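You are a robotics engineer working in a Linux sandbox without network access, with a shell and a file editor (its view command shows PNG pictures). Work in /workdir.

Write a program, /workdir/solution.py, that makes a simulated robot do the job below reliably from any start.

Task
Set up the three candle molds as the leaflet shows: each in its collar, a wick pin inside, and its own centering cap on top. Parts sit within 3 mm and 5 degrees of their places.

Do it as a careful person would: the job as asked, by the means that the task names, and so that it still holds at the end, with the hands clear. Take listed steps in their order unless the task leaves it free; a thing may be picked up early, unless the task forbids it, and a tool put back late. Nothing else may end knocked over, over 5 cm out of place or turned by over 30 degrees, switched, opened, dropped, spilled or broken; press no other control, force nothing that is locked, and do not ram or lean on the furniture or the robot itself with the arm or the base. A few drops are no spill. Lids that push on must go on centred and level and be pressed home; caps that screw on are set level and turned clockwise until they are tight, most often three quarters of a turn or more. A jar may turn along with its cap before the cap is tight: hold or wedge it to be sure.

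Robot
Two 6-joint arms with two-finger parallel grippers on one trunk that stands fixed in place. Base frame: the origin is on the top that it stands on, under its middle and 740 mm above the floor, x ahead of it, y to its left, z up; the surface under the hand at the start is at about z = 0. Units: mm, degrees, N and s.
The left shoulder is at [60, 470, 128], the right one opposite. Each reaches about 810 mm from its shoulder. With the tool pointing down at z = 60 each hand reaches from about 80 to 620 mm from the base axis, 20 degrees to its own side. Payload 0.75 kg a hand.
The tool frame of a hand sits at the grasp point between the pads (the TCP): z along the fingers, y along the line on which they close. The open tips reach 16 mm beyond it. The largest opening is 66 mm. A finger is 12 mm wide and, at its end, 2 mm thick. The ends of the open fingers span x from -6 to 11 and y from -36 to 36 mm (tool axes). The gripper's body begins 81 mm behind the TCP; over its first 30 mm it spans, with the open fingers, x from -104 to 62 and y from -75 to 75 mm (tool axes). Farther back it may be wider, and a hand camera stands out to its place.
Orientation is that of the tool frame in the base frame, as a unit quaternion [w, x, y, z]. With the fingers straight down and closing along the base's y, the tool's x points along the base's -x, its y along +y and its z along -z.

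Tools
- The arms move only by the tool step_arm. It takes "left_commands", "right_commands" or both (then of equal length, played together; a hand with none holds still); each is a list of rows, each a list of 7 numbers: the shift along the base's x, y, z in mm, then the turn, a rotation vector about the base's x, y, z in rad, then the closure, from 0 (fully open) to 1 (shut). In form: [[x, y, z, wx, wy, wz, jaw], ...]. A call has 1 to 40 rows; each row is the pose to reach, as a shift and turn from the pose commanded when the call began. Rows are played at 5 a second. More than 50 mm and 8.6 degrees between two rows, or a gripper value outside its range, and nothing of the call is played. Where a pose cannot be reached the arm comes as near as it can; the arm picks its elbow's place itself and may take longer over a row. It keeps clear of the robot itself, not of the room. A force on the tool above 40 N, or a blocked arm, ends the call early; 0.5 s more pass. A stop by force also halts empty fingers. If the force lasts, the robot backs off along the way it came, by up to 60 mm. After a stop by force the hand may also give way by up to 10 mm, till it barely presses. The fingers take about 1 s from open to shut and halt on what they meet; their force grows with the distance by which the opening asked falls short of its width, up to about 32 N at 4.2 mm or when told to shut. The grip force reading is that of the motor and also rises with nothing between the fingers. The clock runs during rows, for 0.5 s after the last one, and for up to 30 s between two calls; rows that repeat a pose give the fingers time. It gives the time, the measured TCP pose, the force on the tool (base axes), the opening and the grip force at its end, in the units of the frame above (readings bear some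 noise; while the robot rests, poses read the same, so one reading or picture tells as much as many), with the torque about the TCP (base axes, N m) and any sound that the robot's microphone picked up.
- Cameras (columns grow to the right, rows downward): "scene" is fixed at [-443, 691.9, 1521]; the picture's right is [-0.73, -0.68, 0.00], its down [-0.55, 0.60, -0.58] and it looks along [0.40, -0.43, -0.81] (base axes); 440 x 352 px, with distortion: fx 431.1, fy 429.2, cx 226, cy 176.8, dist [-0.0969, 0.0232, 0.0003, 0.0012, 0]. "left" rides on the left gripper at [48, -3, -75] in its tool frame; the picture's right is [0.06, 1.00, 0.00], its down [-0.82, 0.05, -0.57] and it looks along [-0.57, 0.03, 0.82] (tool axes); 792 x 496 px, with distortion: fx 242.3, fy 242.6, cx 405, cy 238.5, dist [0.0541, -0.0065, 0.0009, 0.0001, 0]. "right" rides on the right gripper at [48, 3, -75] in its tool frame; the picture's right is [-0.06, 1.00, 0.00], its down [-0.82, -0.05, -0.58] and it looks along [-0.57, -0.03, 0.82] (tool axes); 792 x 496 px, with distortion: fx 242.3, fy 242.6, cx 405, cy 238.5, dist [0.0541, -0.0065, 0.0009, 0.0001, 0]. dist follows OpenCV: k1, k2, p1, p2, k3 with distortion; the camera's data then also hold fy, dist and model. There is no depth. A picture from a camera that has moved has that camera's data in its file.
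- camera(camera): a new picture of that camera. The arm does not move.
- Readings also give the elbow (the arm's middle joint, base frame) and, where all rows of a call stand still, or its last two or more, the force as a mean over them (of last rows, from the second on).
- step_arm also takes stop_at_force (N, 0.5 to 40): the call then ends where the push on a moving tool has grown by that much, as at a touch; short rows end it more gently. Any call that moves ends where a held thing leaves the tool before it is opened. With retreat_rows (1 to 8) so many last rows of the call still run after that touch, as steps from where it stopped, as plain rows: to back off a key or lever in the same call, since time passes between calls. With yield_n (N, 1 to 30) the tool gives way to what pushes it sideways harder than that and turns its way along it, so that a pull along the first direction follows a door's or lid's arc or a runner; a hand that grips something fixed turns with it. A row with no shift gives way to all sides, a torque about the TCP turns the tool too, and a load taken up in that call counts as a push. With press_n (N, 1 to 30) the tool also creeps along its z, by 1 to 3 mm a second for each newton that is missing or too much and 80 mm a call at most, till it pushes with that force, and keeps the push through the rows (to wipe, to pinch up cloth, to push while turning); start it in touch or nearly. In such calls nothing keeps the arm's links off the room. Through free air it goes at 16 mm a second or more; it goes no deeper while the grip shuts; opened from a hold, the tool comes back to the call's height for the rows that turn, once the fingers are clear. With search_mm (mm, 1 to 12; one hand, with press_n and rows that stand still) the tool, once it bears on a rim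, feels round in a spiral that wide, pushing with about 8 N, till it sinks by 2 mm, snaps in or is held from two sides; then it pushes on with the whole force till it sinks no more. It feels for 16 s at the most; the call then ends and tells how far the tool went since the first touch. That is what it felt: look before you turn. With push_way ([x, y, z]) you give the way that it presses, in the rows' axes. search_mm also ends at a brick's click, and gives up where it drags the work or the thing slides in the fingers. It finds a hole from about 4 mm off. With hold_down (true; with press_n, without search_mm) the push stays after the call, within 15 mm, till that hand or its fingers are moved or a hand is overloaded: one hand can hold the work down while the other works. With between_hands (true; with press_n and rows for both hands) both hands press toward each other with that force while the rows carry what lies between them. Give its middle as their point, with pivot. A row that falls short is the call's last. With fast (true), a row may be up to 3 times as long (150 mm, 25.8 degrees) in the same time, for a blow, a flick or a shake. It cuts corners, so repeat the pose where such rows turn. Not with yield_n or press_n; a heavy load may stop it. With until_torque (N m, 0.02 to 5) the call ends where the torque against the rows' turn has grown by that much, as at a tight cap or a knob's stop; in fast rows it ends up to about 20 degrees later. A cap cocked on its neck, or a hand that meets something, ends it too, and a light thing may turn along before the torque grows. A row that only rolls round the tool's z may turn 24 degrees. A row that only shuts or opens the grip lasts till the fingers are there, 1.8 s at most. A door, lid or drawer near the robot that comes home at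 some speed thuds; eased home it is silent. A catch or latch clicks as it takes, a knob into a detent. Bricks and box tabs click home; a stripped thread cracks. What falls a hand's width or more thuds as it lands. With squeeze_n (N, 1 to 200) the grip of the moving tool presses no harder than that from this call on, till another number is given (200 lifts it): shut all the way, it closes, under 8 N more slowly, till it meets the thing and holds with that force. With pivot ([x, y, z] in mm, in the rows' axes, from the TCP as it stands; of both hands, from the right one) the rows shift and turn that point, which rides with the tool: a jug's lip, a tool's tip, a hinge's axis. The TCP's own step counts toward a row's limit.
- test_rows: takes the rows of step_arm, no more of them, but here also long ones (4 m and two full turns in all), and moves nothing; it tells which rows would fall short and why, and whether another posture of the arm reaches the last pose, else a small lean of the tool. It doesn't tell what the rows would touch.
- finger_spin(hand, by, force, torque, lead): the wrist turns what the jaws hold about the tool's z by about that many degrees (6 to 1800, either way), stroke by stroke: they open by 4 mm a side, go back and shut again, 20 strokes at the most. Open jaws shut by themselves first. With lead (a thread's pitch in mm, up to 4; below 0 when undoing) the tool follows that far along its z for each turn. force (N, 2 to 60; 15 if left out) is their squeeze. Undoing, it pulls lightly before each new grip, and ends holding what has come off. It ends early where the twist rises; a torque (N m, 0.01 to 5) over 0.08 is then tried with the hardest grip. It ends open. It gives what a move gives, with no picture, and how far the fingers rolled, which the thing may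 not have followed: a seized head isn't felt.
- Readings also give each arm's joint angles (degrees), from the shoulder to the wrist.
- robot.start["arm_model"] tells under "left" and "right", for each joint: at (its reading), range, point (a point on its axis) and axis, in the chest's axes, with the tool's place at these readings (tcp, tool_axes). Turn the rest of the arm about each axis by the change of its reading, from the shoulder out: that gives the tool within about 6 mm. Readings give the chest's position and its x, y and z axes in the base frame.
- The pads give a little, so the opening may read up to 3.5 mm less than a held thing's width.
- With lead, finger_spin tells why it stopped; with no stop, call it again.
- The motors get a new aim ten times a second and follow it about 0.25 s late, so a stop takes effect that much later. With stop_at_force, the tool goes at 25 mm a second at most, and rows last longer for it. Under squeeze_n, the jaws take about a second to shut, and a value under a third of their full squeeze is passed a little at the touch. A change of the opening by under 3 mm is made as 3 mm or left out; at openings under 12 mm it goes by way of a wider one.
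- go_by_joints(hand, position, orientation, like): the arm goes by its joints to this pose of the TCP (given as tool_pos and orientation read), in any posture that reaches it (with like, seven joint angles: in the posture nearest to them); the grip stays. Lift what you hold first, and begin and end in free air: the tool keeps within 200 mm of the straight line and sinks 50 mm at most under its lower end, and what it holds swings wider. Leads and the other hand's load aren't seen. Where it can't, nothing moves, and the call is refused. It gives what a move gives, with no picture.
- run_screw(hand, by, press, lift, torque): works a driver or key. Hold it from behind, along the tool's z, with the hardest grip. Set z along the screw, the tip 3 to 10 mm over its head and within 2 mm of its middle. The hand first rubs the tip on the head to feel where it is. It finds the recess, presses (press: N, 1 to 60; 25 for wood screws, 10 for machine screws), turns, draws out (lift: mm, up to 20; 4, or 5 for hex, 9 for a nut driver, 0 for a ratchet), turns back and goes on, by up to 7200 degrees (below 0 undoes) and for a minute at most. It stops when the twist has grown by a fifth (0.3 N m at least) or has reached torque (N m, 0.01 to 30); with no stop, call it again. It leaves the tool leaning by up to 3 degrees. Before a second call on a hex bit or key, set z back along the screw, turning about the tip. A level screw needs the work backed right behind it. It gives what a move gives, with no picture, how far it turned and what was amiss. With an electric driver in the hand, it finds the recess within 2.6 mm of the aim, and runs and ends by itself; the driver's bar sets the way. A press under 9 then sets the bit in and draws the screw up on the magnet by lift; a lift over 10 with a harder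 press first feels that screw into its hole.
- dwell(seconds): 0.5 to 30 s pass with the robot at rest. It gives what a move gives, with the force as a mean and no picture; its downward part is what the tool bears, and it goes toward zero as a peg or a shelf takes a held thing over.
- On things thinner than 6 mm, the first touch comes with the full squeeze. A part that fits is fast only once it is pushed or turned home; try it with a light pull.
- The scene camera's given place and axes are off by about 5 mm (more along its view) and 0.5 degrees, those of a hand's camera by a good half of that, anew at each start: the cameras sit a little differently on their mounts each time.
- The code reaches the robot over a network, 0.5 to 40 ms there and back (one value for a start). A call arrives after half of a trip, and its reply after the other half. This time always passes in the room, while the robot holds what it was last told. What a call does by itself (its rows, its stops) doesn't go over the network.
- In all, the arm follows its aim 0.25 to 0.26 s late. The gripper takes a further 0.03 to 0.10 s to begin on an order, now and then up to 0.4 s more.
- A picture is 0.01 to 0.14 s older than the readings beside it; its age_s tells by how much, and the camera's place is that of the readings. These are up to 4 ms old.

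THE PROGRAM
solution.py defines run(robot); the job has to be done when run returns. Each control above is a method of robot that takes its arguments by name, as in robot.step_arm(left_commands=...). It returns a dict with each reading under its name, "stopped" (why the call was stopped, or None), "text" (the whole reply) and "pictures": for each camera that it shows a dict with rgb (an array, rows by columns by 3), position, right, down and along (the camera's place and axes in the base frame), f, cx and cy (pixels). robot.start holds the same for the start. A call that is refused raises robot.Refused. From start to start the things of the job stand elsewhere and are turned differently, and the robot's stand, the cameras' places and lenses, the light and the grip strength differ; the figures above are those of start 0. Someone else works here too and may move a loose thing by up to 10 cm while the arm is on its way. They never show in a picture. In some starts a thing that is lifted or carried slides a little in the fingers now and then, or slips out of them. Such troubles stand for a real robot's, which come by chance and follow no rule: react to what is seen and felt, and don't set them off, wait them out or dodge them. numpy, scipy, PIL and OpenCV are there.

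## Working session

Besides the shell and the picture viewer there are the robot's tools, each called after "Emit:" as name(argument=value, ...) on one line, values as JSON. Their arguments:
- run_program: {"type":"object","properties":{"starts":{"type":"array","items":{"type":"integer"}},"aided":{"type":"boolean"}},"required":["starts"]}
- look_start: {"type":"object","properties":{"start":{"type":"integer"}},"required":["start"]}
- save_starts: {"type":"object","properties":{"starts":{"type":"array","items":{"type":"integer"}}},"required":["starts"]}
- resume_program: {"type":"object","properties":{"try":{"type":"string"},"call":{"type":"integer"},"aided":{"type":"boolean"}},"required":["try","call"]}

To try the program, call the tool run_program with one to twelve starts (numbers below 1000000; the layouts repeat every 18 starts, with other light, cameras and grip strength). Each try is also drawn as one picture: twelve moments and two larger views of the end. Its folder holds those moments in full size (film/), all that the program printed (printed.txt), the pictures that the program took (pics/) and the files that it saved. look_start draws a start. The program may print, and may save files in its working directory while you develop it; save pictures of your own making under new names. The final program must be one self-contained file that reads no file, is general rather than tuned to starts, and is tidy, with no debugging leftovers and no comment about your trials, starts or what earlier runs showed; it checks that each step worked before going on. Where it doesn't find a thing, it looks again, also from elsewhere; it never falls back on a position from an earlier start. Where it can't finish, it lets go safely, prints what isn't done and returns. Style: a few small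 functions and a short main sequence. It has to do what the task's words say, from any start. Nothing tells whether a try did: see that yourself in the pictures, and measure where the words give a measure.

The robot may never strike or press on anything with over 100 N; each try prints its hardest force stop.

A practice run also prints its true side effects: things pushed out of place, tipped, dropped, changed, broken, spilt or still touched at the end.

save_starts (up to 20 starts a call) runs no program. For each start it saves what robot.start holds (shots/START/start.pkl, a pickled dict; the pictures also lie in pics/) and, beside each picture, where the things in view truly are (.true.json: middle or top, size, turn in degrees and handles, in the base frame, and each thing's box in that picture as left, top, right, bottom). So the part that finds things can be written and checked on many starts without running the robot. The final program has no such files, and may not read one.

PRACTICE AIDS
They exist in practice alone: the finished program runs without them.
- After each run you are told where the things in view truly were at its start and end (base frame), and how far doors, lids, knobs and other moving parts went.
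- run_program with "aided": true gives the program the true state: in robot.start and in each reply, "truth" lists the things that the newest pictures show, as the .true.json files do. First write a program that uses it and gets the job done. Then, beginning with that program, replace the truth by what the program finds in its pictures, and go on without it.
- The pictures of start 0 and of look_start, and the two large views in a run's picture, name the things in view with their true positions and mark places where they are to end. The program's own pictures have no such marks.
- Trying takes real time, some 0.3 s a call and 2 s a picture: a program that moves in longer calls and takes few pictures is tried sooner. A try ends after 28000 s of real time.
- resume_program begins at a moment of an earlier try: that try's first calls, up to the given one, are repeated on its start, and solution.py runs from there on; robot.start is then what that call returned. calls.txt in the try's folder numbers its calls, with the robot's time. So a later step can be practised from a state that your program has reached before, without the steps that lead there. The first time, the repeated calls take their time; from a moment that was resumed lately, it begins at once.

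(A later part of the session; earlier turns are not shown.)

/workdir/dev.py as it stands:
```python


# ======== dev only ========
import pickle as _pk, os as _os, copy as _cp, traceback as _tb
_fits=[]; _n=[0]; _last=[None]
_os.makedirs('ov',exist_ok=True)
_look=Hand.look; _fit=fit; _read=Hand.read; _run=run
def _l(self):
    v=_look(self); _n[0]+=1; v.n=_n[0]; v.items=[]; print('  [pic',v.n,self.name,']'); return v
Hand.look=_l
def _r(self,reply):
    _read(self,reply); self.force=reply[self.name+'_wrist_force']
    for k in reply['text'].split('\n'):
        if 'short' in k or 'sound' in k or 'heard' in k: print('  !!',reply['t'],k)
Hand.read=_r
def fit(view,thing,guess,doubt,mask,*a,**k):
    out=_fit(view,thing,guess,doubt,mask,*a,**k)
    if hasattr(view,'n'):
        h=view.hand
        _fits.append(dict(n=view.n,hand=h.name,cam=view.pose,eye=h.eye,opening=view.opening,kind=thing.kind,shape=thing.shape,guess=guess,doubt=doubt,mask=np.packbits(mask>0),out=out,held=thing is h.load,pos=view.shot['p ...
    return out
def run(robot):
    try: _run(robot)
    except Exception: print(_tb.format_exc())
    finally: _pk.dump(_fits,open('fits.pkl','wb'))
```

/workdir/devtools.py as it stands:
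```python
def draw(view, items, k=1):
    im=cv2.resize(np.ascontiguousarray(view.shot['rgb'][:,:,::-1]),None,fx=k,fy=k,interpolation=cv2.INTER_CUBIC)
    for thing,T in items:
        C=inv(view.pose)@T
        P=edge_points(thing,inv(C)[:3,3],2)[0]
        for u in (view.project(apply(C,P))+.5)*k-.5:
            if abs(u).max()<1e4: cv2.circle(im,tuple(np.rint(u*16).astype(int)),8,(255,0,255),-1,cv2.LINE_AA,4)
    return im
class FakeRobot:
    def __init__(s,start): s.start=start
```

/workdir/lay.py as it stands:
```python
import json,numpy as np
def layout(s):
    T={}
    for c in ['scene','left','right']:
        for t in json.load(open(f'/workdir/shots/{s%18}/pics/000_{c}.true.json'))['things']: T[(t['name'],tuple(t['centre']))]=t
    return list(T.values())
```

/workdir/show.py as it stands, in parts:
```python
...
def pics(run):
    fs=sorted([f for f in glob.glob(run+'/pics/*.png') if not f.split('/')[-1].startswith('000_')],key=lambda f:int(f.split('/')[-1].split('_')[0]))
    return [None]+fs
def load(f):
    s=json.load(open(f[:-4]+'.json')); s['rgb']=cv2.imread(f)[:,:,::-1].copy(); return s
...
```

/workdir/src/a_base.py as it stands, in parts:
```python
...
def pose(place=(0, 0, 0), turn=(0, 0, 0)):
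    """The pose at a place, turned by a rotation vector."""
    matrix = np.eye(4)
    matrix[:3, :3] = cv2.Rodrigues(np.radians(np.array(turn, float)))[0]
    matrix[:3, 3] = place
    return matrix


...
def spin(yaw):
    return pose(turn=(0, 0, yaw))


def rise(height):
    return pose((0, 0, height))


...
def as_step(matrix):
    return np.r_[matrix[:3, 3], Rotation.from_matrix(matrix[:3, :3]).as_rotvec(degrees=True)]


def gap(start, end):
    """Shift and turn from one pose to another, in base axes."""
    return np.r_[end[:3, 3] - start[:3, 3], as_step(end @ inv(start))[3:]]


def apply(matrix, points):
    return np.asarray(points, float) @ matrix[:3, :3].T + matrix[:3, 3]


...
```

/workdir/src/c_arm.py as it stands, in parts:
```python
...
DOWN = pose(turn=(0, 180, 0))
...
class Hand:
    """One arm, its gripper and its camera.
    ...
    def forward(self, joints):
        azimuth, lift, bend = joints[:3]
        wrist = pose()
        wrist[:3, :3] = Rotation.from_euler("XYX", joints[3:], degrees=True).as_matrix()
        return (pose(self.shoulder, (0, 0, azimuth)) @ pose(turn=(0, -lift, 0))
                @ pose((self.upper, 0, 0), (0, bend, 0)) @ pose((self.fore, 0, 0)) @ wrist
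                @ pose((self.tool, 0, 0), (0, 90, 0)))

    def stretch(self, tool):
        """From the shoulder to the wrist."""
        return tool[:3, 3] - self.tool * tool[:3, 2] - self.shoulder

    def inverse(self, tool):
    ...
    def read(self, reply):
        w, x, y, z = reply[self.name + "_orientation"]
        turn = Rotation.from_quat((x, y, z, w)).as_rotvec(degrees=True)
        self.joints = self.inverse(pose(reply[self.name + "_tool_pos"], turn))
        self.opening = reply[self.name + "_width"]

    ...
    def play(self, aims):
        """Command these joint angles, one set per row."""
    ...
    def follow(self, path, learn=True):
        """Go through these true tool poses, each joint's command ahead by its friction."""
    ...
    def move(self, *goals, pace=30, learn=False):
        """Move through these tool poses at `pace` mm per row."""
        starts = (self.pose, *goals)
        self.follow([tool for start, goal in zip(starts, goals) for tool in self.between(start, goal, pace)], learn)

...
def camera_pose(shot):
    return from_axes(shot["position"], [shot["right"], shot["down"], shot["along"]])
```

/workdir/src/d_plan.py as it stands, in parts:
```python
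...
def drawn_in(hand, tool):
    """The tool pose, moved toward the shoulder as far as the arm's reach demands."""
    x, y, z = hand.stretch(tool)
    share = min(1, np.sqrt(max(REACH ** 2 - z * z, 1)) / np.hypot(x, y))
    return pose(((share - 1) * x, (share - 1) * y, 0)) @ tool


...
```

View /workdir/runs/008_start1/film.png

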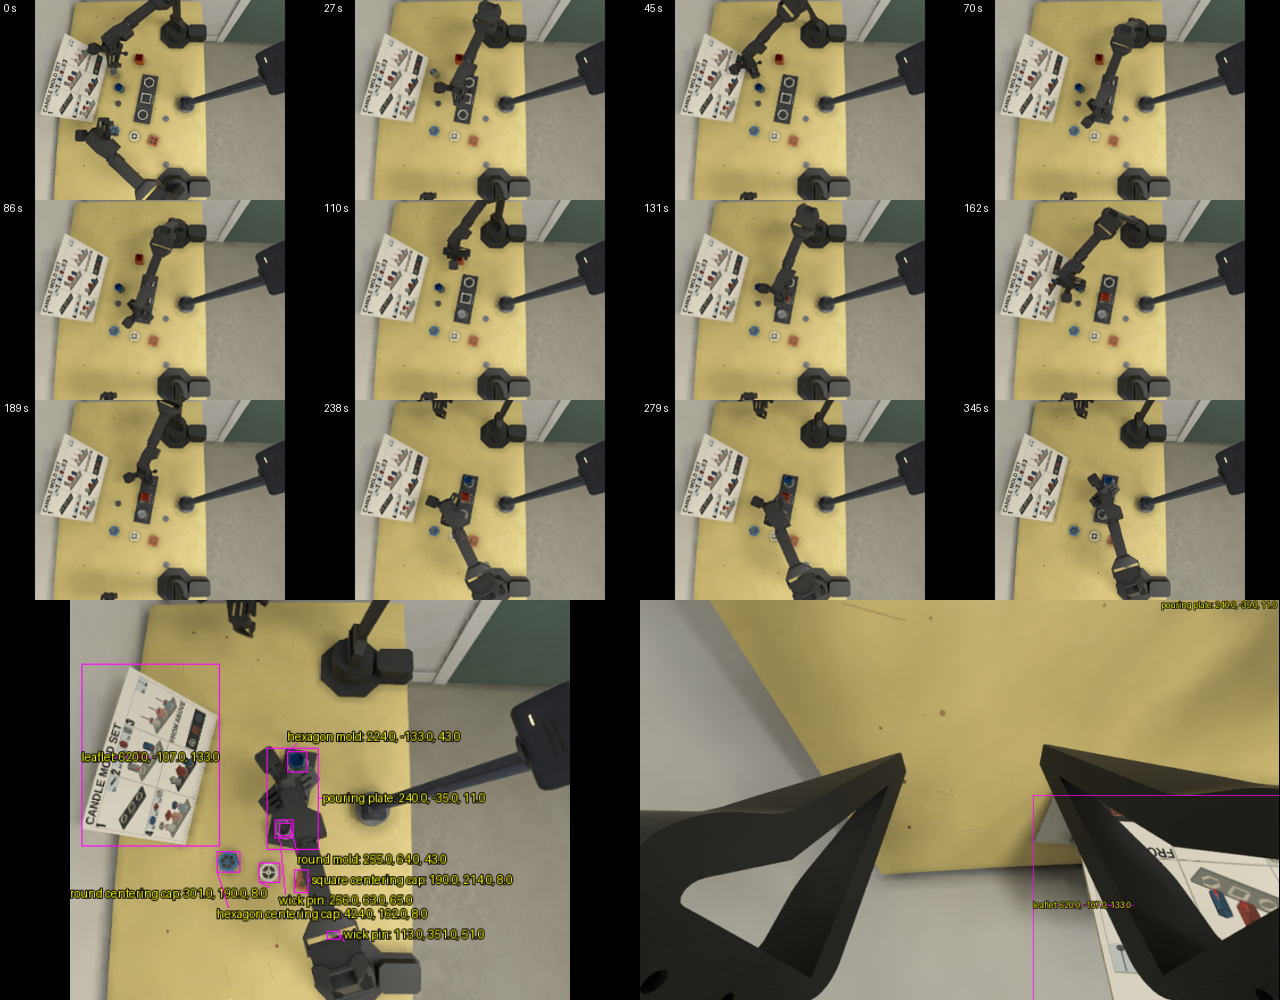

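```bash
cd /workdir
cat > an1.py <<'E'
import sys,pickle,glob,json
exec(open('show.py').read().split("if __name__")[0])
from scipy.optimize import least_squares
from lay import layout
np.set_printoptions(suppress=True,precision=1,linewidth=200)
for run in sys.argv[1:]:
    run=glob.glob('runs/'+run+'*')[0]; s=int(run.split('start')[1]); F=pickle.load(open(run+'/fits.pkl','rb')); P=pics(run)
    start=pickle.load(open(f'shots/{s}/start.pkl','rb'))
    t=[t for t in layout(s) if 'plate' in t['name']][0]; PT=pose((*t['centre'][:2],0),(0,0,t['yaw']))
    for name in('left','right'):
        h=Hand(FakeRobot(start),name); obs=[]
        for e in F:
            if e['hand']==name and e['kind']=='plate' and e['out'][1]>0.42:
                j=h.inverse(camera_pose(load(P[e['n']]))@inv(h.mount)); obs.append((e['n'],j,e['eye']@inv(e['cam'])@e['out'][0],e['out'][1]))
        def res(x): return np.array([as_step(inv(PT)@h.forward(j+x)@C) for n,j,C,q in obs])
        r=least_squares(lambda x:(res(x)*(1,1,1,3,3,3)).ravel(),np.zeros(6))
        print(run,name,r.x)
        for o,e in zip(obs,res(r.x)): print('  ',o[0],o[1],e,round(o[3],2))
print(start['arm_model']['left']['range'])
E
python3 an1.py 008_start1 008_start2
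```

```text
runs/008_start1 left [ 3.3 -3.4 -5.8 -6.6  2.7 16.3]
   1 [-69.5  37.1  26.6   0.2 100.7 -69.4] [  2.6   4.8  -2.3  -2.9   5.4 164. ] 0.45
   1 [-69.5  37.1  26.6   0.2 100.7 -69.4] [  2.6   4.9  -2.1  -3.7  -1.9 -15.8] 0.63
   34 [-63.3  57.7  57.3   2.7  92.2 -41.3] [  4.  -24.2   6.9  -4.3  -1.8 -15. ] 0.73
   35 [-64.3  58.5  61.8   2.4  88.1 -38.6] [  7.  -21.4   6.1  -3.9  -1.8 -14.7] 0.76
   36 [-64.4  58.4  62.    2.6  87.7 -38.5] [  7.2 -20.8   6.4  -3.8  -1.9 -14.7] 0.75
   37 [-64.2  57.3  72.1   2.2  75.1 -38.3] [  6.9 -12.5   5.3  -3.2  -1.9 -13.9] 0.62
   38 [-64.1  58.3  66.    2.4  83.6 -38.5] [  7.4 -18.6   6.6  -3.5  -2.1 -14.4] 0.74
   44 [-73.4  55.4  60.    9.4  67.4 -19.2] [ -1.6  19.7  -2.4  -0.3   3.1 -13.4] 0.42
   45 [-73.   54.7  58.5   8.5  68.7 -18.6] [ -1.6  19.9  -2.5  -0.5   2.7 -13.5] 0.44
   46 [-72.8  53.2  68.6   9.1  56.  -19.9] [  1.2  22.8  -3.1  -0.3   3.  -12.6] 0.51
   47 [-72.9  54.2  62.2   7.2  64.5 -18.3] [  1.7  20.9  -2.   -0.6   2.4 -13.3] 0.46
runs/008_start1 right [ -1.7  -0.1   1.    1.3  -3.8 -17. ]
   2 [66.2 56.1 58.7 -0.  87.7 66.1] [  -1.     5.7   -3.3   -2.1   -5.3 -163.7] 0.47
   2 [66.2 56.1 58.7 -0.  87.7 66.1] [-1.   5.7 -3.2 -3.9  1.7 16.2] 0.66
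   16 [65.5 53.2 66.9  1.7 77.4 73.3] [-0.5 10.3 -3.7 -3.3  2.5 15.3] 0.64
   17 [65.3 53.1 69.1  2.8 75.8 72.9] [-1.1  9.2 -2.5 -3.6  2.9 15.1] 0.63
   18 [65.  53.7 69.8  3.1 75.2 72.7] [-0.7  9.3 -2.  -3.4  2.9 15.1] 0.64
   19 [65.1 52.6 71.4  3.3 72.4 72.6] [-0.5 11.1 -2.7 -3.2  2.9 14.9] 0.63
   20 [64.8 55.6 66.6  3.1 79.7 72.9] [-2.2  7.4 -2.1 -3.3  2.9 15.5] 0.64
   25 [60.6 72.  94.   4.4 68.7 37.9] [  0.9 -18.8   2.   -2.5   3.3  14.7] 0.61
   26 [61.2 70.2 95.4  3.9 65.6 37.9] [  1.4 -17.    1.9  -2.5   3.   14.5] 0.44
   27 [60.9 70.3 95.5  4.1 65.6 38.2] [  1.3 -17.1   2.7  -2.4   3.1  14.5] 0.46
   29 [61.3 72.7 91.2  3.5 71.8 38.4] [ -0.5 -19.3   2.3  -2.6   3.1  15. ] 0.59
runs/008_start2 left [ 0.6 -1.7 -2.5  0.2  0.6 12.9]
   1 [-58.1  53.2  54.3  -0.1  89.  -57.8] [  0.5   8.2  -1.2  -0.3   1.3 166. ] 0.48
   1 [-58.1  53.2  54.3  -0.1  89.  -57.8] [  0.5   8.3  -1.1  -0.9   0.1 -13.9] 0.66
   25 [-51.6  67.5  71.8  -1.6  87.2 -37.2] [  1.3 -11.7   1.9  -0.6  -0.3 -14. ] 0.71
   26 [-51.3  69.9  78.4  -0.7  82.5 -35.9] [  1.4 -14.5   1.7  -0.5  -0.1 -14. ] 0.69
   27 [-51.6  70.5  79.1  -0.4  82.  -35.8] [  1.4 -14.6   1.5  -0.3   0.  -13.9] 0.68
   28 [-51.4  67.9  88.3  -0.7  69.1 -35.7] [  1.4 -12.6   0.6  -0.1   0.2 -13.8] 0.62
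   29 [-51.4  70.6  82.1  -0.7  78.  -35.8] [  1.2 -13.6   1.4  -0.2   0.2 -13.9] 0.7
   34 [-58.5  51.8  47.9  -1.3  95.4 -43.3] [  3.5   7.7  -0.1  -1.   -0.8 -14.1] 0.62
   35 [-57.4  51.9  50.7  -1.8  92.1 -41.9] [  1.4   8.8  -0.8  -0.6  -0.8 -14. ] 0.69
   36 [-57.3  51.8  50.7  -2.   92.1 -41.8] [  1.5   8.8  -0.9  -0.7  -0.7 -14. ] 0.68
   37 [-57.5  51.1  61.7  -1.9  79.8 -41.9] [  1.8  10.   -1.2  -0.7  -0.6 -14. ] 0.67
   38 [-57.4  52.4  53.4  -1.8  88.9 -41.9] [  1.4   9.9  -1.   -0.6  -0.5 -14. ] 0.66
runs/008_start2 right [ -1.   -2.8  -4.7   0.    0.3 -20.1]
   2 [ 63.9  34.8  22.6  -0.4 102.2  63.6] [  -3.9   -8.3   -0.2   -2.1   -5.4 -159.7] 0.44
   2 [ 63.9  34.8  22.6  -0.4 102.2  63.6] [-3.8 -8.3  0.2 -4.3  1.7 20.3] 0.64
   7 [66.4 30.  27.6 -5.2 87.8 64.6] [ 1.5 13.  -2.4 -2.8 -0.8 19.1] 0.72
   8 [66.4 30.3 30.3 -4.5 86.  65.1] [-0.8 12.8 -2.3 -2.9 -0.4 19. ] 0.73
   9 [66.9 31.2 31.  -5.9 86.1 65.5] [-0.1 11.7 -2.5 -3.  -0.9 19. ] 0.71
   10 [66.8 31.1 34.  -5.7 82.9 65.9] [-0.8 13.3 -2.5 -2.9 -0.8 18.7] 0.69
   11 [66.5 31.  24.2 -5.5 92.1 64.5] [ 2.8  9.7 -2.3 -3.3 -1.  19.4] 0.69
   16 [57.7 48.5 59.3  5.2 79.4 25.8] [ -6.7 -18.2   9.7  -2.2   4.1  18.6] 0.58
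   20 [57.8 50.9 59.1  5.  82.  26. ] [ -9.  -22.5  10.5  -2.4   4.1  18.7] 0.43
[[-175.0, 175.0], [-104.0, 70.0], [0.0, 0.0], [2.0, 178.0], [-175.0, 175.0], [-105.0, 126.0], [-175.0, 175.0]]
```

```bash
cd /workdir; sed -i "s/e\['out'\]\[1\]>0.42:/e['out'][1]>0.42 and abs(wrap(heading(e['out'][0])-t['yaw']))<20:/" an1.py; python3 an1.py 008_start1 008_start2
```

```text
runs/008_start1 left [ 0.5  0.9  1.1 -2.4 -1.3 -1.3]
   1 [-69.5  37.1  26.6   0.2 100.7 -69.4] [ 0.7  0.9  1.6 -0.3  0.1  0. ] 0.63
   34 [-63.3  57.7  57.3   2.7  92.2 -41.3] [-0.5  0.1 -0.7 -0.2  0.3  0. ] 0.73
   35 [-64.3  58.5  61.8   2.4  88.1 -38.6] [-0.6 -0.1 -0.8  0.   0.2 -0. ] 0.76
   36 [-64.4  58.4  62.    2.6  87.7 -38.5] [-0.3  0.2 -0.4  0.2  0.2  0. ] 0.75
   37 [-64.2  57.3  72.1   2.2  75.1 -38.3] [-0.6 -0.1  0.1  0.4 -0.1 -0. ] 0.62
   38 [-64.1  58.3  66.    2.4  83.6 -38.5] [-0.4  0.1 -0.1  0.5  0.1 -0. ] 0.74
   44 [-73.4  55.4  60.    9.4  67.4 -19.2] [ 1.  -0.   0.1 -0.3 -0.  -0.2] 0.42
   45 [-73.   54.7  58.5   8.5  68.7 -18.6] [ 0.7  0.3 -0.1 -0.4 -0.1 -0.2] 0.44
   46 [-72.8  53.2  68.6   9.1  56.  -19.9] [ 0.2 -0.   0.3 -0.6 -0.2 -0.2] 0.51
   47 [-72.9  54.2  62.2   7.2  64.5 -18.3] [ 0.4 -0.2  0.4 -0.7 -0.1 -0.2] 0.46
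runs/008_start1 right [ 2.  -0.2 -0.  -3.3 -1.7  3.2]
   2 [66.2 56.1 58.7 -0.  87.7 66.1] [-0.2 -0.2  0.6 -0.4  0.1 -0. ] 0.66
   16 [65.5 53.2 66.9  1.7 77.4 73.3] [-0.5 -0.3 -0.3  0.1  0.1 -0. ] 0.64
   17 [65.3 53.1 69.1  2.8 75.8 72.9] [-0.2 -0.7  0.5 -0.1  0.   0. ] 0.63
   18 [65.  53.7 69.8  3.1 75.2 72.7] [-0.  -0.5  0.8 -0.1  0.   0. ] 0.64
   19 [65.1 52.6 71.4  3.3 72.4 72.6] [-0.3 -0.4  0.2 -0.1  0.   0.1] 0.63
   20 [64.8 55.6 66.6  3.1 79.7 72.9] [-0.1 -0.4  0.7 -0.1  0.1  0. ] 0.64
   25 [60.6 72.  94.   4.4 68.7 37.9] [ 0.7  0.8 -1.5 -0.  -0.   0.1] 0.61
   26 [61.2 70.2 95.4  3.9 65.6 37.9] [ 0.2  0.7 -0.9  0.1 -0.1  0.2] 0.44
   27 [60.9 70.3 95.5  4.1 65.6 38.2] [ 0.   0.8 -0.4  0.1 -0.1  0.1] 0.46
   29 [61.3 72.7 91.2  3.5 71.8 38.4] [ 0.1  1.  -0.2  0.   0.   0.1] 0.59
runs/008_start2 left [-0.5  0.3  0.5  0.7 -0.7 -2.1]
   1 [-58.1  53.2  54.3  -0.1  89.  -57.8] [ 0.1 -0.4 -0.1 -0.4 -0.   0. ] 0.66
   25 [-51.6  67.5  71.8  -1.6  87.2 -37.2] [-0.1  0.7 -0.3  0.   0.3 -0. ] 0.71
   26 [-51.3  69.9  78.4  -0.7  82.5 -35.9] [-0.3  0.8 -0.6  0.1  0.2 -0.1] 0.69
   27 [-51.6  70.5  79.1  -0.4  82.  -35.8] [-0.4  0.6 -0.5  0.3  0.2 -0.1] 0.68
   28 [-51.4  67.9  88.3  -0.7  69.1 -35.7] [-0.4  0.4 -0.4  0.2  0.3 -0.1] 0.62
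   29 [-51.4  70.6  82.1  -0.7  78.  -35.8] [-0.4  0.5 -0.4  0.2  0.3 -0.1] 0.7
   34 [-58.5  51.8  47.9  -1.3  95.4 -43.3] [ 0.5 -0.6  1.2 -0.2 -0.4 -0.1] 0.62
   35 [-57.4  51.9  50.7  -1.8  92.1 -41.9] [ 0.2 -0.4  0.4 -0.1 -0.3 -0. ] 0.69
   36 [-57.3  51.8  50.7  -2.   92.1 -41.8] [ 0.2 -0.2  0.3 -0.1 -0.2 -0. ] 0.68
   37 [-57.5  51.1  61.7  -1.9  79.8 -41.9] [-0.  -0.6  0.2 -0.2 -0.2 -0.1] 0.67
   38 [-57.4  52.4  53.4  -1.8  88.9 -41.9] [ 0.4 -0.2  0.1 -0.3 -0.2 -0.1] 0.66
runs/008_start2 right [ 2.  -0.5 -0.4 -4.6 -0.7  2.2]
   2 [ 63.9  34.8  22.6  -0.4 102.2  63.6] [ 0.4 -0.  -0.1 -0.6  0.  -0. ] 0.64
   7 [66.4 30.  27.6 -5.2 87.8 64.6] [-0.1 -0.  -0.1  0.1 -0.  -0. ] 0.72
   8 [66.4 30.3 30.3 -4.5 86.  65.1] [-0.1  0.1  0.   0.2  0.  -0. ] 0.73
   9 [66.9 31.2 31.  -5.9 86.1 65.5] [-0.   0.1  0.1  0.3  0.   0. ] 0.71
   10 [66.8 31.1 34.  -5.7 82.9 65.9] [-0.   0.2  0.1  0.3  0.  -0. ] 0.69
   11 [66.5 31.  24.2 -5.5 92.1 64.5] [ 0.4 -0.1  0.1 -0.3  0.  -0. ] 0.69
   16 [57.7 48.5 59.3  5.2 79.4 25.8] [-0.3 -0.3 -0.2  0.2  0.1  0. ] 0.58
   20 [57.8 50.9 59.1  5.  82.  26. ] [-0.1 -0.2 -0.2  0.1  0.1  0. ] 0.43
[[-175.0, 175.0], [-104.0, 70.0], [0.0, 0.0], [2.0, 178.0], [-175.0, 175.0], [-105.0, 126.0], [-175.0, 175.0]]
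```

```bash
cd /workdir
cat > tmp/exp3.py <<'E'
def trim(self, goal, point):
    n=0
    for _ in range(6):
        now=self.pose
        error = apply(goal, point) - apply(now, point)
        yaw = np.radians(gap(now,goal)[5])
        if norm(error[:2]) < 0.2 and abs(yaw) < 0.008: break
        wrist=self.shoulder+self.stretch(now)
        x,y,z=apply(now,point)-wrist
        turn=np.degrees([(yaw*x-error[1])/z,(error[0]+yaw*y)/z,yaw])
        self.follow([pose(wrist,turn)@pose(-wrist)@now]); n+=1
    return n
def run(robot):
    np.set_printoptions(suppress=True, precision=2, linewidth=200)
    hands=[Hand(robot,n) for n in('left','right')]
    for h in hands: h.move(pose(h.shoulder*(1,1,0)+(290,0,250))@DOWN)
    rng=np.random.default_rng(1); point=np.array([0,0,70.])
    for h in hands:
        for p,tilt in(((240,35),0),((300,-60),20),((160,150),0),((400,200),10)):
            goal=pose((p[0],p[1]*h.side,200))
            az=np.degrees(np.arctan2(goal[1,3]-h.shoulder[1],goal[0,3]-h.shoulder[0]))
            goal=goal@spin(az+rng.uniform(-25,25))@pose(turn=(0,-tilt,0))@DOWN
            h.move(drawn_in(h,rise(25)@goal),learn=True)
            def rep(tag,g,n=''):
                print(f'  {tag:8s}',apply(h.pose,point)-apply(g,point),gap(g,h.pose)[3:],'aim-q',h.aim-h.joints,n,np.round(h.force,0))
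            print(h.name,p,tilt,norm(h.stretch(goal))); rep('arrive',drawn_in(h,rise(25)@goal))
            for dz in(12,3,-1,-5,-9,-20,-35):
                g=rise(dz)@goal
                h.move(g,pace=6,learn=True); rep(f'to {dz}',g)
                if dz in(3,-9): n=trim(h,g,point); rep('trim',g,n)
        h.move(pose(h.shoulder*(1,1,0)+(290,0,250))@DOWN)
E
cat src/a_base.py src/b_vision.py src/c_arm.py src/d_plan.py tmp/exp3.py dev.py > solution.py
```

```text
(no output)
```

Emit:
run_program(starts=[5], aided=true)

```text
start 5: the program ran to its end; ended at 173 s after 164 calls; force stops 0; side effects: none; picture: runs/009_start5/film.png
truly, at the start (base frame, mm): pouring plate middle [160.0, 70.0, 11.0], turned 84.0 degrees; round mold middle [305.0, -146.0, 33.0], turned -47.0 degrees; wick pin middle [322.0, 53.0, 51.0], turned 153.0 degrees; round centering cap middle [358.0, 442.0, 8.0], turned 146.0 degrees; square mold middle [200.0, -324.0, 33.0], turned 72.0 degrees; wick pin middle [410.0, 261.0, 51.0], turned -142.0 degrees; square centering cap middle [368.0, 151.0, 8.0], turned -9.0 degrees; hexagon mold middle [306.0, -341.0, 33.0], turned 13.0 degrees; wick pin middle [435.0, -35.0, 51.0], turned 41.0 degrees; hexagon centering cap middle [215.0, 384.0, 8.0], turned -171.0 degrees; leaflet middle [629.0, -34.0, 133.0], turned -85.0 degrees
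truly, at the end (base frame, mm): pouring plate middle [160.0, 70.0, 11.0], turned 84.0 degrees; round mold middle [305.0, -146.0, 33.0], turned -47.0 degrees; wick pin middle [322.0, 53.0, 51.0], turned 153.0 degrees; round centering cap middle [358.0, 442.0, 8.0], turned 146.0 degrees; square mold middle [200.0, -324.0, 33.0], turned 72.0 degrees; wick pin middle [410.0, 261.0, 51.0], turned -142.0 degrees; square centering cap middle [368.0, 151.0, 8.0], turned -9.0 degrees; hexagon mold middle [306.0, -341.0, 33.0], turned 13.0 degrees; wick pin middle [435.0, -35.0, 51.0], turned 41.0 degrees; hexagon centering cap middle [215.0, 384.0, 8.0], turned -171.0 degrees
5  0.02 -0.15 -0.94 -0.41  0.56] 6 [-1. -4. -0.]
  to -20   [-1.31  2.13  4.44] [0.61 0.47 0.18] aim-q [ 0.57  2.62  0.91 -1.28 -0.81  0.79]  [4. 9. 2.]
  to -35   [-3.49  0.39  2.13] [0.38 0.6  0.28] aim-q [ 0.58  2.19  0.61 -1.3  -0.8   0.96]  [4. 8. 2.]
right (160, 150) 0 431.5329217776275
  arrive   [-0.99  0.69  9.42] [1.22 0.23 0.27] aim-q [ 0.85  1.71  1.38 -1.09 -0.82  0.75]  [2. 4. 1.]
  to 12    [-3.59 -2.8   0.8 ] [-0.08  0.57  0.43] aim-q [ 0.81 -0.46  0.98 -0.98 -1.14  1.14]  [ 1. -0.  2.]
  to 3     [-1.89 -0.99  0.31] [-0.16  0.81 -0.05] aim-q [ 0.46 -0.4   1.1  -1.23 -1.35  0.93]  [-0. -0.  2.]
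  trim     [-2.19 -0.59 -1.39] [-0.07  1.05 -0.21] aim-q [ 0.59 -0.32  0.86 -0.91 -1.12  0.53] 6 [-0. -0.  1.]
  to -1    [-4.39 -0.69  1.41] [-0.32  0.81  0.27] aim-q [ 0.72  1.79  1.46 -1.18 -1.72  0.91]  [1. 6. 2.]
  to -5    [-4.39 -2.49 -0.39] [-0.08  0.73  0.11] aim-q [ 0.41  1.37  0.91 -1.18 -1.06  0.85]  [1. 6. 1.]
  to -9    [-1.99 -0.79  0.5 ] [ 0.    0.49 -0.05] aim-q [ 0.5  -0.54  0.84 -0.97 -1.12  0.8 ]  [ 0. -1.  1.]
  trim     [-2.19 -1.19 -0.1 ] [-0.08  0.57 -0.05] aim-q [ 0.53 -0.52  0.75 -0.87 -1.26  0.84] 6 [-1. -1.  0.]
  to -20   [-2.99 -0.39  0.71] [ 0.01  0.81 -0.05] aim-q [ 0.88 -0.6   0.92 -1.29 -1.26  0.94]  [-0. -0.  3.]
  to -35   [-3.69  0.11 -0.19] [-0.08  0.73  0.11] aim-q [ 0.79 -0.52  0.96 -1.19 -1.16  0.9 ]  [ 0. -0.  2.]
right (400, 200) 10 481.3752780624993
  arrive   [-1.39  5.1  -0.93] [ 0.53 -0.04  0.31] aim-q [ 0.1  -0.44  0.02 -0.87 -0.25  0.6 ]  [-5. -4. -3.]
  to 12    [-1.04  0.55 -1.13] [ 0.33  0.4  -0.3 ] aim-q [ 0.25  1.8   0.78 -0.92 -0.81  0.52]  [5. 4. 2.]
  to 3     [-3.05  3.22  0.33] [0.47 0.18 0.32] aim-q [ 0.59 -0.65  0.54 -0.99 -0.62  0.7 ]  [0. 1. 2.]
  trim     [-1.98  2.11 -2.53] [-0.11  0.12  0.27] aim-q [ 0.49 -0.31  0.5  -1.13 -0.61  1.02] 6 [-2. -3. -1.]
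  to -1    [0.92 0.48 1.95] [-0.05 -0.32 -0.36] aim-q [ 0.08  1.79  0.85 -0.83 -0.76  0.57]  [4. 3. 2.]
  to -5    [-0.85 -0.52 -1.94] [ 0.12  0.33 -0.43] aim-q [ 0.22 -0.65  0.52 -0.76 -0.61  0.26]  [-0.  0.  1.]
  to -9    [-0.76  1.38 -0.62] [0.11 0.19 0.29] aim-q [ 0.54 -0.52  0.59 -0.75 -0.62  0.52]  [ 0. -1.  1.]
  trim     [-1.58  1.81 -2.14] [0.09 0.31 0.04] aim-q [ 0.43 -0.46  0.39 -1.03 -0.48  0.81] 6 [-0. -1.  2.]
  to -20   [-1.15  1.32  0.71] [ 0.27  0.13 -0.06] aim-q [ 0.15 -0.5   0.59 -0.71 -0.65  0.79]  [-1.  0.  2.]
  to -35   [-1.25  0.92  0.71] [ 0.27  0.13 -0.06] aim-q [ 0.13 -0.68  0.51 -0.75 -0.65  0.8 ]  [0. 0. 2.]
```

```bash
cd /workdir; cat runs/009*/printed.txt
```

```text
left (240, 35) 0 543.5096472232098
  arrive   [-2.16  0.58 -1.88] [0.15 1.27 0.47] aim-q [-0.57 -0.37 -0.25  1.1  -0.3   0.13]  [-3.  7. -4.]
  to 12    [-5.43 -0.82 -3.38] [ 0.47  1.34 -0.19] aim-q [-0.53  1.39  0.82  1.11 -0.83 -0.12]  [ 4. -7.  3.]
  to 3     [-0.24  0.35 -3.59] [0.12 1.02 0.22] aim-q [-0.35  1.79  0.77  1.39 -0.88 -0.31]  [ 2. -8.  3.]
  trim     [ 3.   0.3 -3.7] [-0.    0.41  0.38] aim-q [-0.42  1.71  0.62  0.88 -0.73 -0.25] 6 [ 3. -7.  2.]
  to -1    [-1.67 -1.   -0.1 ] [-0.16  0.38 -0.19] aim-q [-0.53  1.86  0.85  0.91 -0.74 -0.26]  [ 3. -7.  2.]
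  to -5    [-3.27 -0.1   0.9 ] [-0.16  0.38 -0.19] aim-q [-0.39  1.59  0.61  0.91 -0.76 -0.13]  [ 3. -8.  2.]
  to -9    [-3.16 -0.43  0.  ] [-0.19  0.54 -0.19] aim-q [-0.3  -0.52  0.36  1.07 -0.7  -0.22]  [-1. -1.  1.]
  trim     [-1.69 -0.48 -2.9 ] [-0.06  0.32 -0.19] aim-q [-0.32 -0.37  0.06  0.87 -0.39 -0.25] 6 [ 0. -1. -0.]
  to -20   [-2.84 -0.15 -1.  ] [ 0.12  0.6  -0.19] aim-q [-0.27 -0.24  0.41  1.01 -0.73 -0.25]  [ 2. -3.  2.]
  to -35   [-2.34 -1.41 -1.1 ] [-0.26  0.44 -0.19] aim-q [-0.24 -0.26  0.26  0.93 -0.47 -0.27]  [ 2. -3.  2.]
left (300, -60) 20 580.5719715841244
  arrive   [-2.91 -3.34 -3.12] [-0.26 -0.02 -0.8 ] aim-q [-0.24 -0.77 -1.38  0.73  0.6  -0.42]  [-4. 11. -5.]
  to 12    [-2.88 -2.34 -3.96] [ 0.12  0.09 -0.61] aim-q [ 0.    1.8  -0.11  0.57 -0.   -0.45]  [  5. -12.   4.]
  to 3     [-0.99 -0.53  0.06] [-0.22  0.01 -0.27] aim-q [ 0.04  1.47 -0.73  0.65  0.51 -0.56]  [  3. -11.   4.]
  trim     [-0.63 -0.22  0.87] [-0.52  0.27 -0.09] aim-q [-0.15  1.23 -1.    0.73  0.71 -0.66] 6 [ 1. -4. -0.]
  to -1    [-4.12 -1.36 -0.87] [-0.12  0.35 -0.04] aim-q [-0.25 -0.87 -1.02  0.78  0.64 -0.13]  [ 1. -3.  3.]
  to -5    [-1.05 -0.02 -0.99] [-0.04  0.32  0.08] aim-q [ 0.01  1.45 -1.17  0.78  0.68 -0.22]  [ 2. -7.  1.]
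  to -9    [ 0.02 -0.55  3.84] [-0.16  0.    0.1 ] aim-q [-0.24  1.6  -0.2   0.55  0.   -0.17]  [  3. -10.   3.]
  trim     [-2.05 -0.2   1.33] [-0.09  0.32 -0.3 ] aim-q [-0.24  1.32 -1.09  0.92  1.09 -0.46] 6 [  5. -10.   3.]
  to -20   [-2.75  1.09 -1.42] [ 0.31  0.42 -0.21] aim-q [-0.18  1.5  -0.44  0.75  0.13 -0.78]  [ 4. -8.  2.]
  to -35   [-1.2  -1.25  2.11] [-0.37  0.33 -0.07] aim-q [-0.05  1.53 -0.16  0.91  0.03 -0.83]  [  4. -10.   3.]
left (160, 150) 0 431.5388008333641
  arrive   [-1.49  1.7   9.01] [0.   0.81 0.08] aim-q [-0.71  1.35  1.34  1.27 -1.04 -0.28]  [ 2. -5.  1.]
  to 12    [-6.67  6.09 -3.44] [ 1.79  1.45 -0.32] aim-q [-0.61 -0.36  1.18  1.29 -1.47 -0.87]  [ 0. -2.  3.]
  to 3     [-2.19  1.8   1.01] [0.08 0.89 0.32] aim-q [-0.47  1.19  1.19  1.33 -1.42 -0.85]  [ 1. -6.  2.]
  trim     [-2.79  2.3   0.91] [0.17 0.97 0.16] aim-q [-0.44  1.16  1.14  0.92 -1.55 -0.11] 6 [ 2. -3.  2.]
  to -1    [-4.08  1.89 -2.78] [0.73 1.05 0.08] aim-q [-0.67 -0.49  1.08  1.29 -1.41 -0.77]  [ 0. -1.  2.]
  to -5    [-4.38  1.5   0.61] [0.33 1.13 0.16] aim-q [-0.83  1.24  1.24  1.49 -1.67 -0.8 ]  [ 1. -4.  2.]
  to -9    [-5.69  1.8   1.31] [0.25 1.05 0.16] aim-q [-0.74  1.1   1.27  1.44 -1.67 -0.57]  [ 1. -5.  3.]
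  trim     [-4.39  1.01  0.1 ] [-0.24  0.57  0.  ] aim-q [-0.65  0.81  0.72  1.37 -1.25 -0.61] 6 [ 1. -4.  1.]
  to -20   [-3.39  3.39 -0.48] [0.41 1.21 0.65] aim-q [-0.51 -0.6   1.04  1.55 -1.53 -0.69]  [0. 0. 3.]
  to -35   [-5.59  1.8   0.31] [0.33 0.97 0.16] aim-q [-0.59 -0.72  0.96  1.35 -1.54 -0.57]  [ 0. -1.  2.]
left (400, 200) 10 483.64242580591275
  arrive   [ 2.53 -9.14  5.83] [-1.37 -1.05 -0.45] aim-q [-0.04 -0.71 -0.51  0.84 -0.09 -0.61]  [-4.  3. -4.]
  to 12    [-0.97  0.45 -4.88] [-0.04  0.39  0.  ] aim-q [-0.18 -0.63  0.19  0.76 -0.31 -0.64]  [ 2. -2.  3.]
  to 3     [-1.72 -1.85  1.68] [-0.17  0.17 -0.25] aim-q [-0.41 -0.67  0.47  0.76 -0.65 -0.5 ]  [ 1. -1.  3.]
  trim     [-0.63 -1.06 -0.37] [ 0.24 -0.23 -0.21] aim-q [-0.22 -0.63  0.1   0.8  -0.43 -0.59] 6 [ 1. -2.  2.]
  to -1    [-3.16 -2.03 -0.69] [-0.37  0.55  0.08] aim-q [-0.09 -0.63  0.35  0.58 -0.53 -0.6 ]  [ 1. -1.  2.]
  to -5    [-0.79 -0.96 -1.1 ] [-0.34  0.09  0.21] aim-q [-0.09 -0.81  0.01  0.78 -0.15 -0.46]  [ 1. -2.  4.]
  to -9    [-0.38 -0.82 -0.57] [-0.46 -0.01  0.2 ] aim-q [-0.17 -1.01 -0.4   0.83  0.35 -0.49]  [ 1. -1.  3.]
  trim     [-0.91 -0.4  -1.82] [-0.21  0.18  0.22] aim-q [-0.12 -0.84 -0.37  0.7   0.3  -0.43] 6 [ 0. -2.  1.]
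  to -20   [-0.57 -0.35  2.42] [-0.04  0.39  0.  ] aim-q [-0.51 -0.88  0.31  0.75 -0.54 -0.66]  [ 1. -0.  2.]
  to -35   [-1.89 -1.71 -0.17] [-0.14  0.4  -0.25] aim-q [-0.41 -0.73  0.47  0.87 -0.79 -0.72]  [ 1. -1.  3.]
right (240, 35) 0 543.5049793497167
  arrive   [-0.67 -0.56 -0.79] [-0.13  0.71 -0.15] aim-q [ 0.45 -0.45 -0.17 -0.63 -0.23  0.1 ]  [-2. -6. -3.]
  to 12    [-3.92  0.52 -4.79] [-0.56  1.    0.26] aim-q [ 0.39  1.37  0.53 -0.77 -0.51  0.17]  [2. 6. 2.]
  to 3     [ 2.62 -0.38 -4.4 ] [-0.48  0.39 -0.25] aim-q [ 0.26  2.12  0.86 -0.67 -0.69  0.19]  [4. 8. 3.]
  trim     [-0.54 -0.37 -4.49] [-0.3   1.01  0.16] aim-q [ 0.27  1.91  0.52 -0.6  -0.96  0.04] 6 [ 1.  2. -0.]
  to -1    [ 0.01  1.17 -0.5 ] [0.39 0.48 0.26] aim-q [ 0.68  2.17  0.85 -1.09 -0.66  0.62]  [3. 7. 2.]
  to -5    [-3.29  0.18  0.4 ] [0.39 0.48 0.16] aim-q [ 0.64  1.73  0.24 -1.09 -0.31  0.72]  [3. 8. 2.]
  to -9    [-2.1   1.27  0.8 ] [0.3  0.17 0.01] aim-q [ 0.12 -0.6   0.17 -0.77 -0.17  0.48]  [-1.  0.  3.]
  trim     [-1.28  0.21 -1.3 ] [ 0.09  0.31 -0.15] aim-q [ 0.29 -0.49 -0.07 -0.76 -0.2   0.49] 6 [-2. -4.  0.]
  to -20   [-2.56  1.48  0.8 ] [ 0.14  0.21 -0.15] aim-q [ 0.43 -0.45  0.37 -0.75 -0.32  0.26]  [-0. -1.  1.]
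  to -35   [-1.21 -0.41 -1.5 ] [-0.01  0.26  0.16] aim-q [ 0.16 -0.65 -0.   -0.71 -0.11  0.25]  [0. 1. 2.]
right (300, -60) 20 575.478933417601
  arrive   [-1.84  0.72 -5.59] [-0.46  0.64  0.26] aim-q [ 0.15  0.02  0.15 -0.91 -0.47  0.2 ]  [-4. -8. -4.]
  to 12    [-1.51  1.02 -4.19] [-0.44  0.65  0.16] aim-q [ 0.46  2.64  0.99 -0.97 -0.86  0.83]  [ 4. 10.  2.]
  to 3     [-1.9   0.73  0.13] [-0.01  0.37  0.21] aim-q [ 0.44  2.84  1.42 -0.88 -1.24  0.79]  [ 5. 11.  2.]
  trim     [-2.55  0.76  0.68] [0.19 0.48 0.25] aim-q [ 0.47  2.6   1.07 -1.07 -1.    0.82] 6 [4. 6. 2.]
  to -1    [-3.19 -0.22 -1.09] [0.03 0.52 0.24] aim-q [ 0.43  2.6   0.85 -1.04 -0.75  0.76]  [ 4. 10.  3.]
  to -5    [-2.3   0.7  -1.99] [0.25 0.41 0.08] aim-q [ 0.13 -0.22  0.03 -0.98 -0.12  0.59]  [1. 2. 2.]
  to -9    [-2.13  0.04 -2.59] [-0.22  0.55  0.  ] aim-q [ 0.13  0.03  0.11 -0.89 -0.37  0.52]  [-4. -8. -3.]
  trim     [-1.82  0.99 -3.51] [ 0.08  0.73 -0.04] aim-q [ 0.25  0.02 -0.15 -0.94 -0.41  0.56] 6 [-1. -4. -0.]
  to -20   [-1.31  2.13  4.44] [0.61 0.47 0.18] aim-q [ 0.57  2.62  0.91 -1.28 -0.81  0.79]  [4. 9. 2.]
  to -35   [-3.49  0.39  2.13] [0.38 0.6  0.28] aim-q [ 0.58  2.19  0.61 -1.3  -0.8   0.96]  [4. 8. 2.]
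right (160, 150) 0 431.5329217776275
  arrive   [-0.99  0.69  9.42] [1.22 0.23 0.27] aim-q [ 0.85  1.71  1.38 -1.09 -0.82  0.75]  [2. 4. 1.]
  to 12    [-3.59 -2.8   0.8 ] [-0.08  0.57  0.43] aim-q [ 0.81 -0.46  0.98 -0.98 -1.14  1.14]  [ 1. -0.  2.]
  to 3     [-1.89 -0.99  0.31] [-0.16  0.81 -0.05] aim-q [ 0.46 -0.4   1.1  -1.23 -1.35  0.93]  [-0. -0.  2.]
  trim     [-2.19 -0.59 -1.39] [-0.07  1.05 -0.21] aim-q [ 0.59 -0.32  0.86 -0.91 -1.12  0.53] 6 [-0. -0.  1.]
  to -1    [-4.39 -0.69  1.41] [-0.32  0.81  0.27] aim-q [ 0.72  1.79  1.46 -1.18 -1.72  0.91]  [1. 6. 2.]
  to -5    [-4.39 -2.49 -0.39] [-0.08  0.73  0.11] aim-q [ 0.41  1.37  0.91 -1.18 -1.06  0.85]  [1. 6. 1.]
  to -9    [-1.99 -0.79  0.5 ] [ 0.    0.49 -0.05] aim-q [ 0.5  -0.54  0.84 -0.97 -1.12  0.8 ]  [ 0. -1.  1.]
  trim     [-2.19 -1.19 -0.1 ] [-0.08  0.57 -0.05] aim-q [ 0.53 -0.52  0.75 -0.87 -1.26  0.84] 6 [-1. -1.  0.]
  to -20   [-2.99 -0.39  0.71] [ 0.01  0.81 -0.05] aim-q [ 0.88 -0.6   0.92 -1.29 -1.26  0.94]  [-0. -0.  3.]
  to -35   [-3.69  0.11 -0.19] [-0.08  0.73  0.11] aim-q [ 0.79 -0.52  0.96 -1.19 -1.16  0.9 ]  [ 0. -0.  2.]
right (400, 200) 10 481.3752780624993
  arrive   [-1.39  5.1  -0.93] [ 0.53 -0.04  0.31] aim-q [ 0.1  -0.44  0.02 -0.87 -0.25  0.6 ]  [-5. -4. -3.]
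  to 12    [-1.04  0.55 -1.13] [ 0.33  0.4  -0.3 ] aim-q [ 0.25  1.8   0.78 -0.92 -0.81  0.52]  [5. 4. 2.]
  to 3     [-3.05  3.22  0.33] [0.47 0.18 0.32] aim-q [ 0.59 -0.65  0.54 -0.99 -0.62  0.7 ]  [0. 1. 2.]
  trim     [-1.98  2.11 -2.53] [-0.11  0.12  0.27] aim-q [ 0.49 -0.31  0.5  -1.13 -0.61  1.02] 6 [-2. -3. -1.]
  to -1    [0.92 0.48 1.95] [-0.05 -0.32 -0.36] aim-q [ 0.08  1.79  0.85 -0.83 -0.76  0.57]  [4. 3. 2.]
  to -5    [-0.85 -0.52 -1.94] [ 0.12  0.33 -0.43] aim-q [ 0.22 -0.65  0.52 -0.76 -0.61  0.26]  [-0.  0.  1.]
  to -9    [-0.76  1.38 -0.62] [0.11 0.19 0.29] aim-q [ 0.54 -0.52  0.59 -0.75 -0.62  0.52]  [ 0. -1.  1.]
  trim     [-1.58  1.81 -2.14] [0.09 0.31 0.04] aim-q [ 0.43 -0.46  0.39 -1.03 -0.48  0.81] 6 [-0. -1.  2.]
  to -20   [-1.15  1.32  0.71] [ 0.27  0.13 -0.06] aim-q [ 0.15 -0.5   0.59 -0.71 -0.65  0.79]  [-1.  0.  2.]
  to -35   [-1.25  0.92  0.71] [ 0.27  0.13 -0.06] aim-q [ 0.13 -0.68  0.51 -0.75 -0.65  0.8 ]  [0. 0. 2.]
```

```bash
cd /workdir; cat > tmp/exp3.py <<'E'
BAND=np.array([0.17,0.95,0.45,0.2,0.25,0.25])
SLACK=np.array([0.12,0.22,0.3,0.03,0.03,0.3])
def follow(self, path, learn=True):
    aims, reached, aim, way = [], self.joints, self.aim, self.way
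    moved=np.zeros(6,bool)
    for tool in path:
        goal = self.inverse(tool) - self.offsets
        moving = abs(goal-reached) > np.where((goal-reached)*way>0, 0.02, SLACK)
        way = np.where(moving, np.sign(goal-reached), way)
        aim = np.where(moving, goal + self.bias + way*self.band, aim)
        reached = np.where(moving, goal, reached); moved|=moving
        aims.append(aim)
    self.play(aims)
    error=(reached-self.joints)*moved
    band=np.clip(self.band+way*error/2*learn,BAND/2,BAND*1.8)
    self.bias=self.bias+error-way*(band-self.band)
    self.band,self.way=band,way
Hand.follow=follow
def trim(self, goal, point):
    n=[]
    for _ in range(8):
        now=self.pose
        error = apply(goal, point) - apply(now, point)
        yaw = np.radians(gap(now,goal)[5])
        n.append(round(float(norm(error[:2])),1))
        if norm(error[:2]) < 0.3 and abs(yaw) < 0.012: break
        wrist=self.shoulder+self.stretch(now)
        x,y,z=apply(now,point)-wrist
        turn=np.degrees([(yaw*x-error[1])/z,(error[0]+yaw*y)/z,yaw])
        self.follow([pose(wrist,turn)@pose(-wrist)@now]*2)
    return n
def run(robot):
    np.set_printoptions(suppress=True, precision=2, linewidth=200)
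    hands=[Hand(robot,n) for n in('left','right')]
    for h in hands:
        h.bias=np.zeros(6); h.band=BAND; h.way=np.zeros(6)
        h.move(pose(h.shoulder*(1,1,0)+(290,0,250))@DOWN)
    rng=np.random.default_rng(1); point=np.array([0,0,70.])
    for h in hands:
        for p,tilt in(((240,35),0),((300,-60),20),((160,150),0),((400,200),10)):
            goal=pose((p[0],p[1]*h.side,200))
            az=np.degrees(np.arctan2(goal[1,3]-h.shoulder[1],goal[0,3]-h.shoulder[0]))
            goal=goal@spin(az+rng.uniform(-25,25))@pose(turn=(0,-tilt,0))@DOWN
            h.move(drawn_in(h,rise(25)@goal))
            def rep(tag,g,n=''):
                print(f'  {tag:8s}',apply(h.pose,point)-apply(g,point),gap(g,h.pose)[3:],'aim-q',h.aim-h.joints,h.way.astype(int),n)
            print(h.name,p,tilt,norm(h.stretch(goal))); rep('arrive',drawn_in(h,rise(25)@goal))
            for dz in(12,3,-1,-5,-9,-20,-35):
                g=rise(dz)@goal
                h.move(g,pace=6,learn=True); rep(f'to {dz}',g)
                if dz in(3,-9): n=trim(h,g,point); rep('trim',g,n)
            print(h.band)
        h.move(pose(h.shoulder*(1,1,0)+(290,0,250))@DOWN)
E
cat src/a_base.py src/b_vision.py src/c_arm.py src/d_plan.py tmp/exp3.py dev.py > solution.py
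```

```text
(no output)
```

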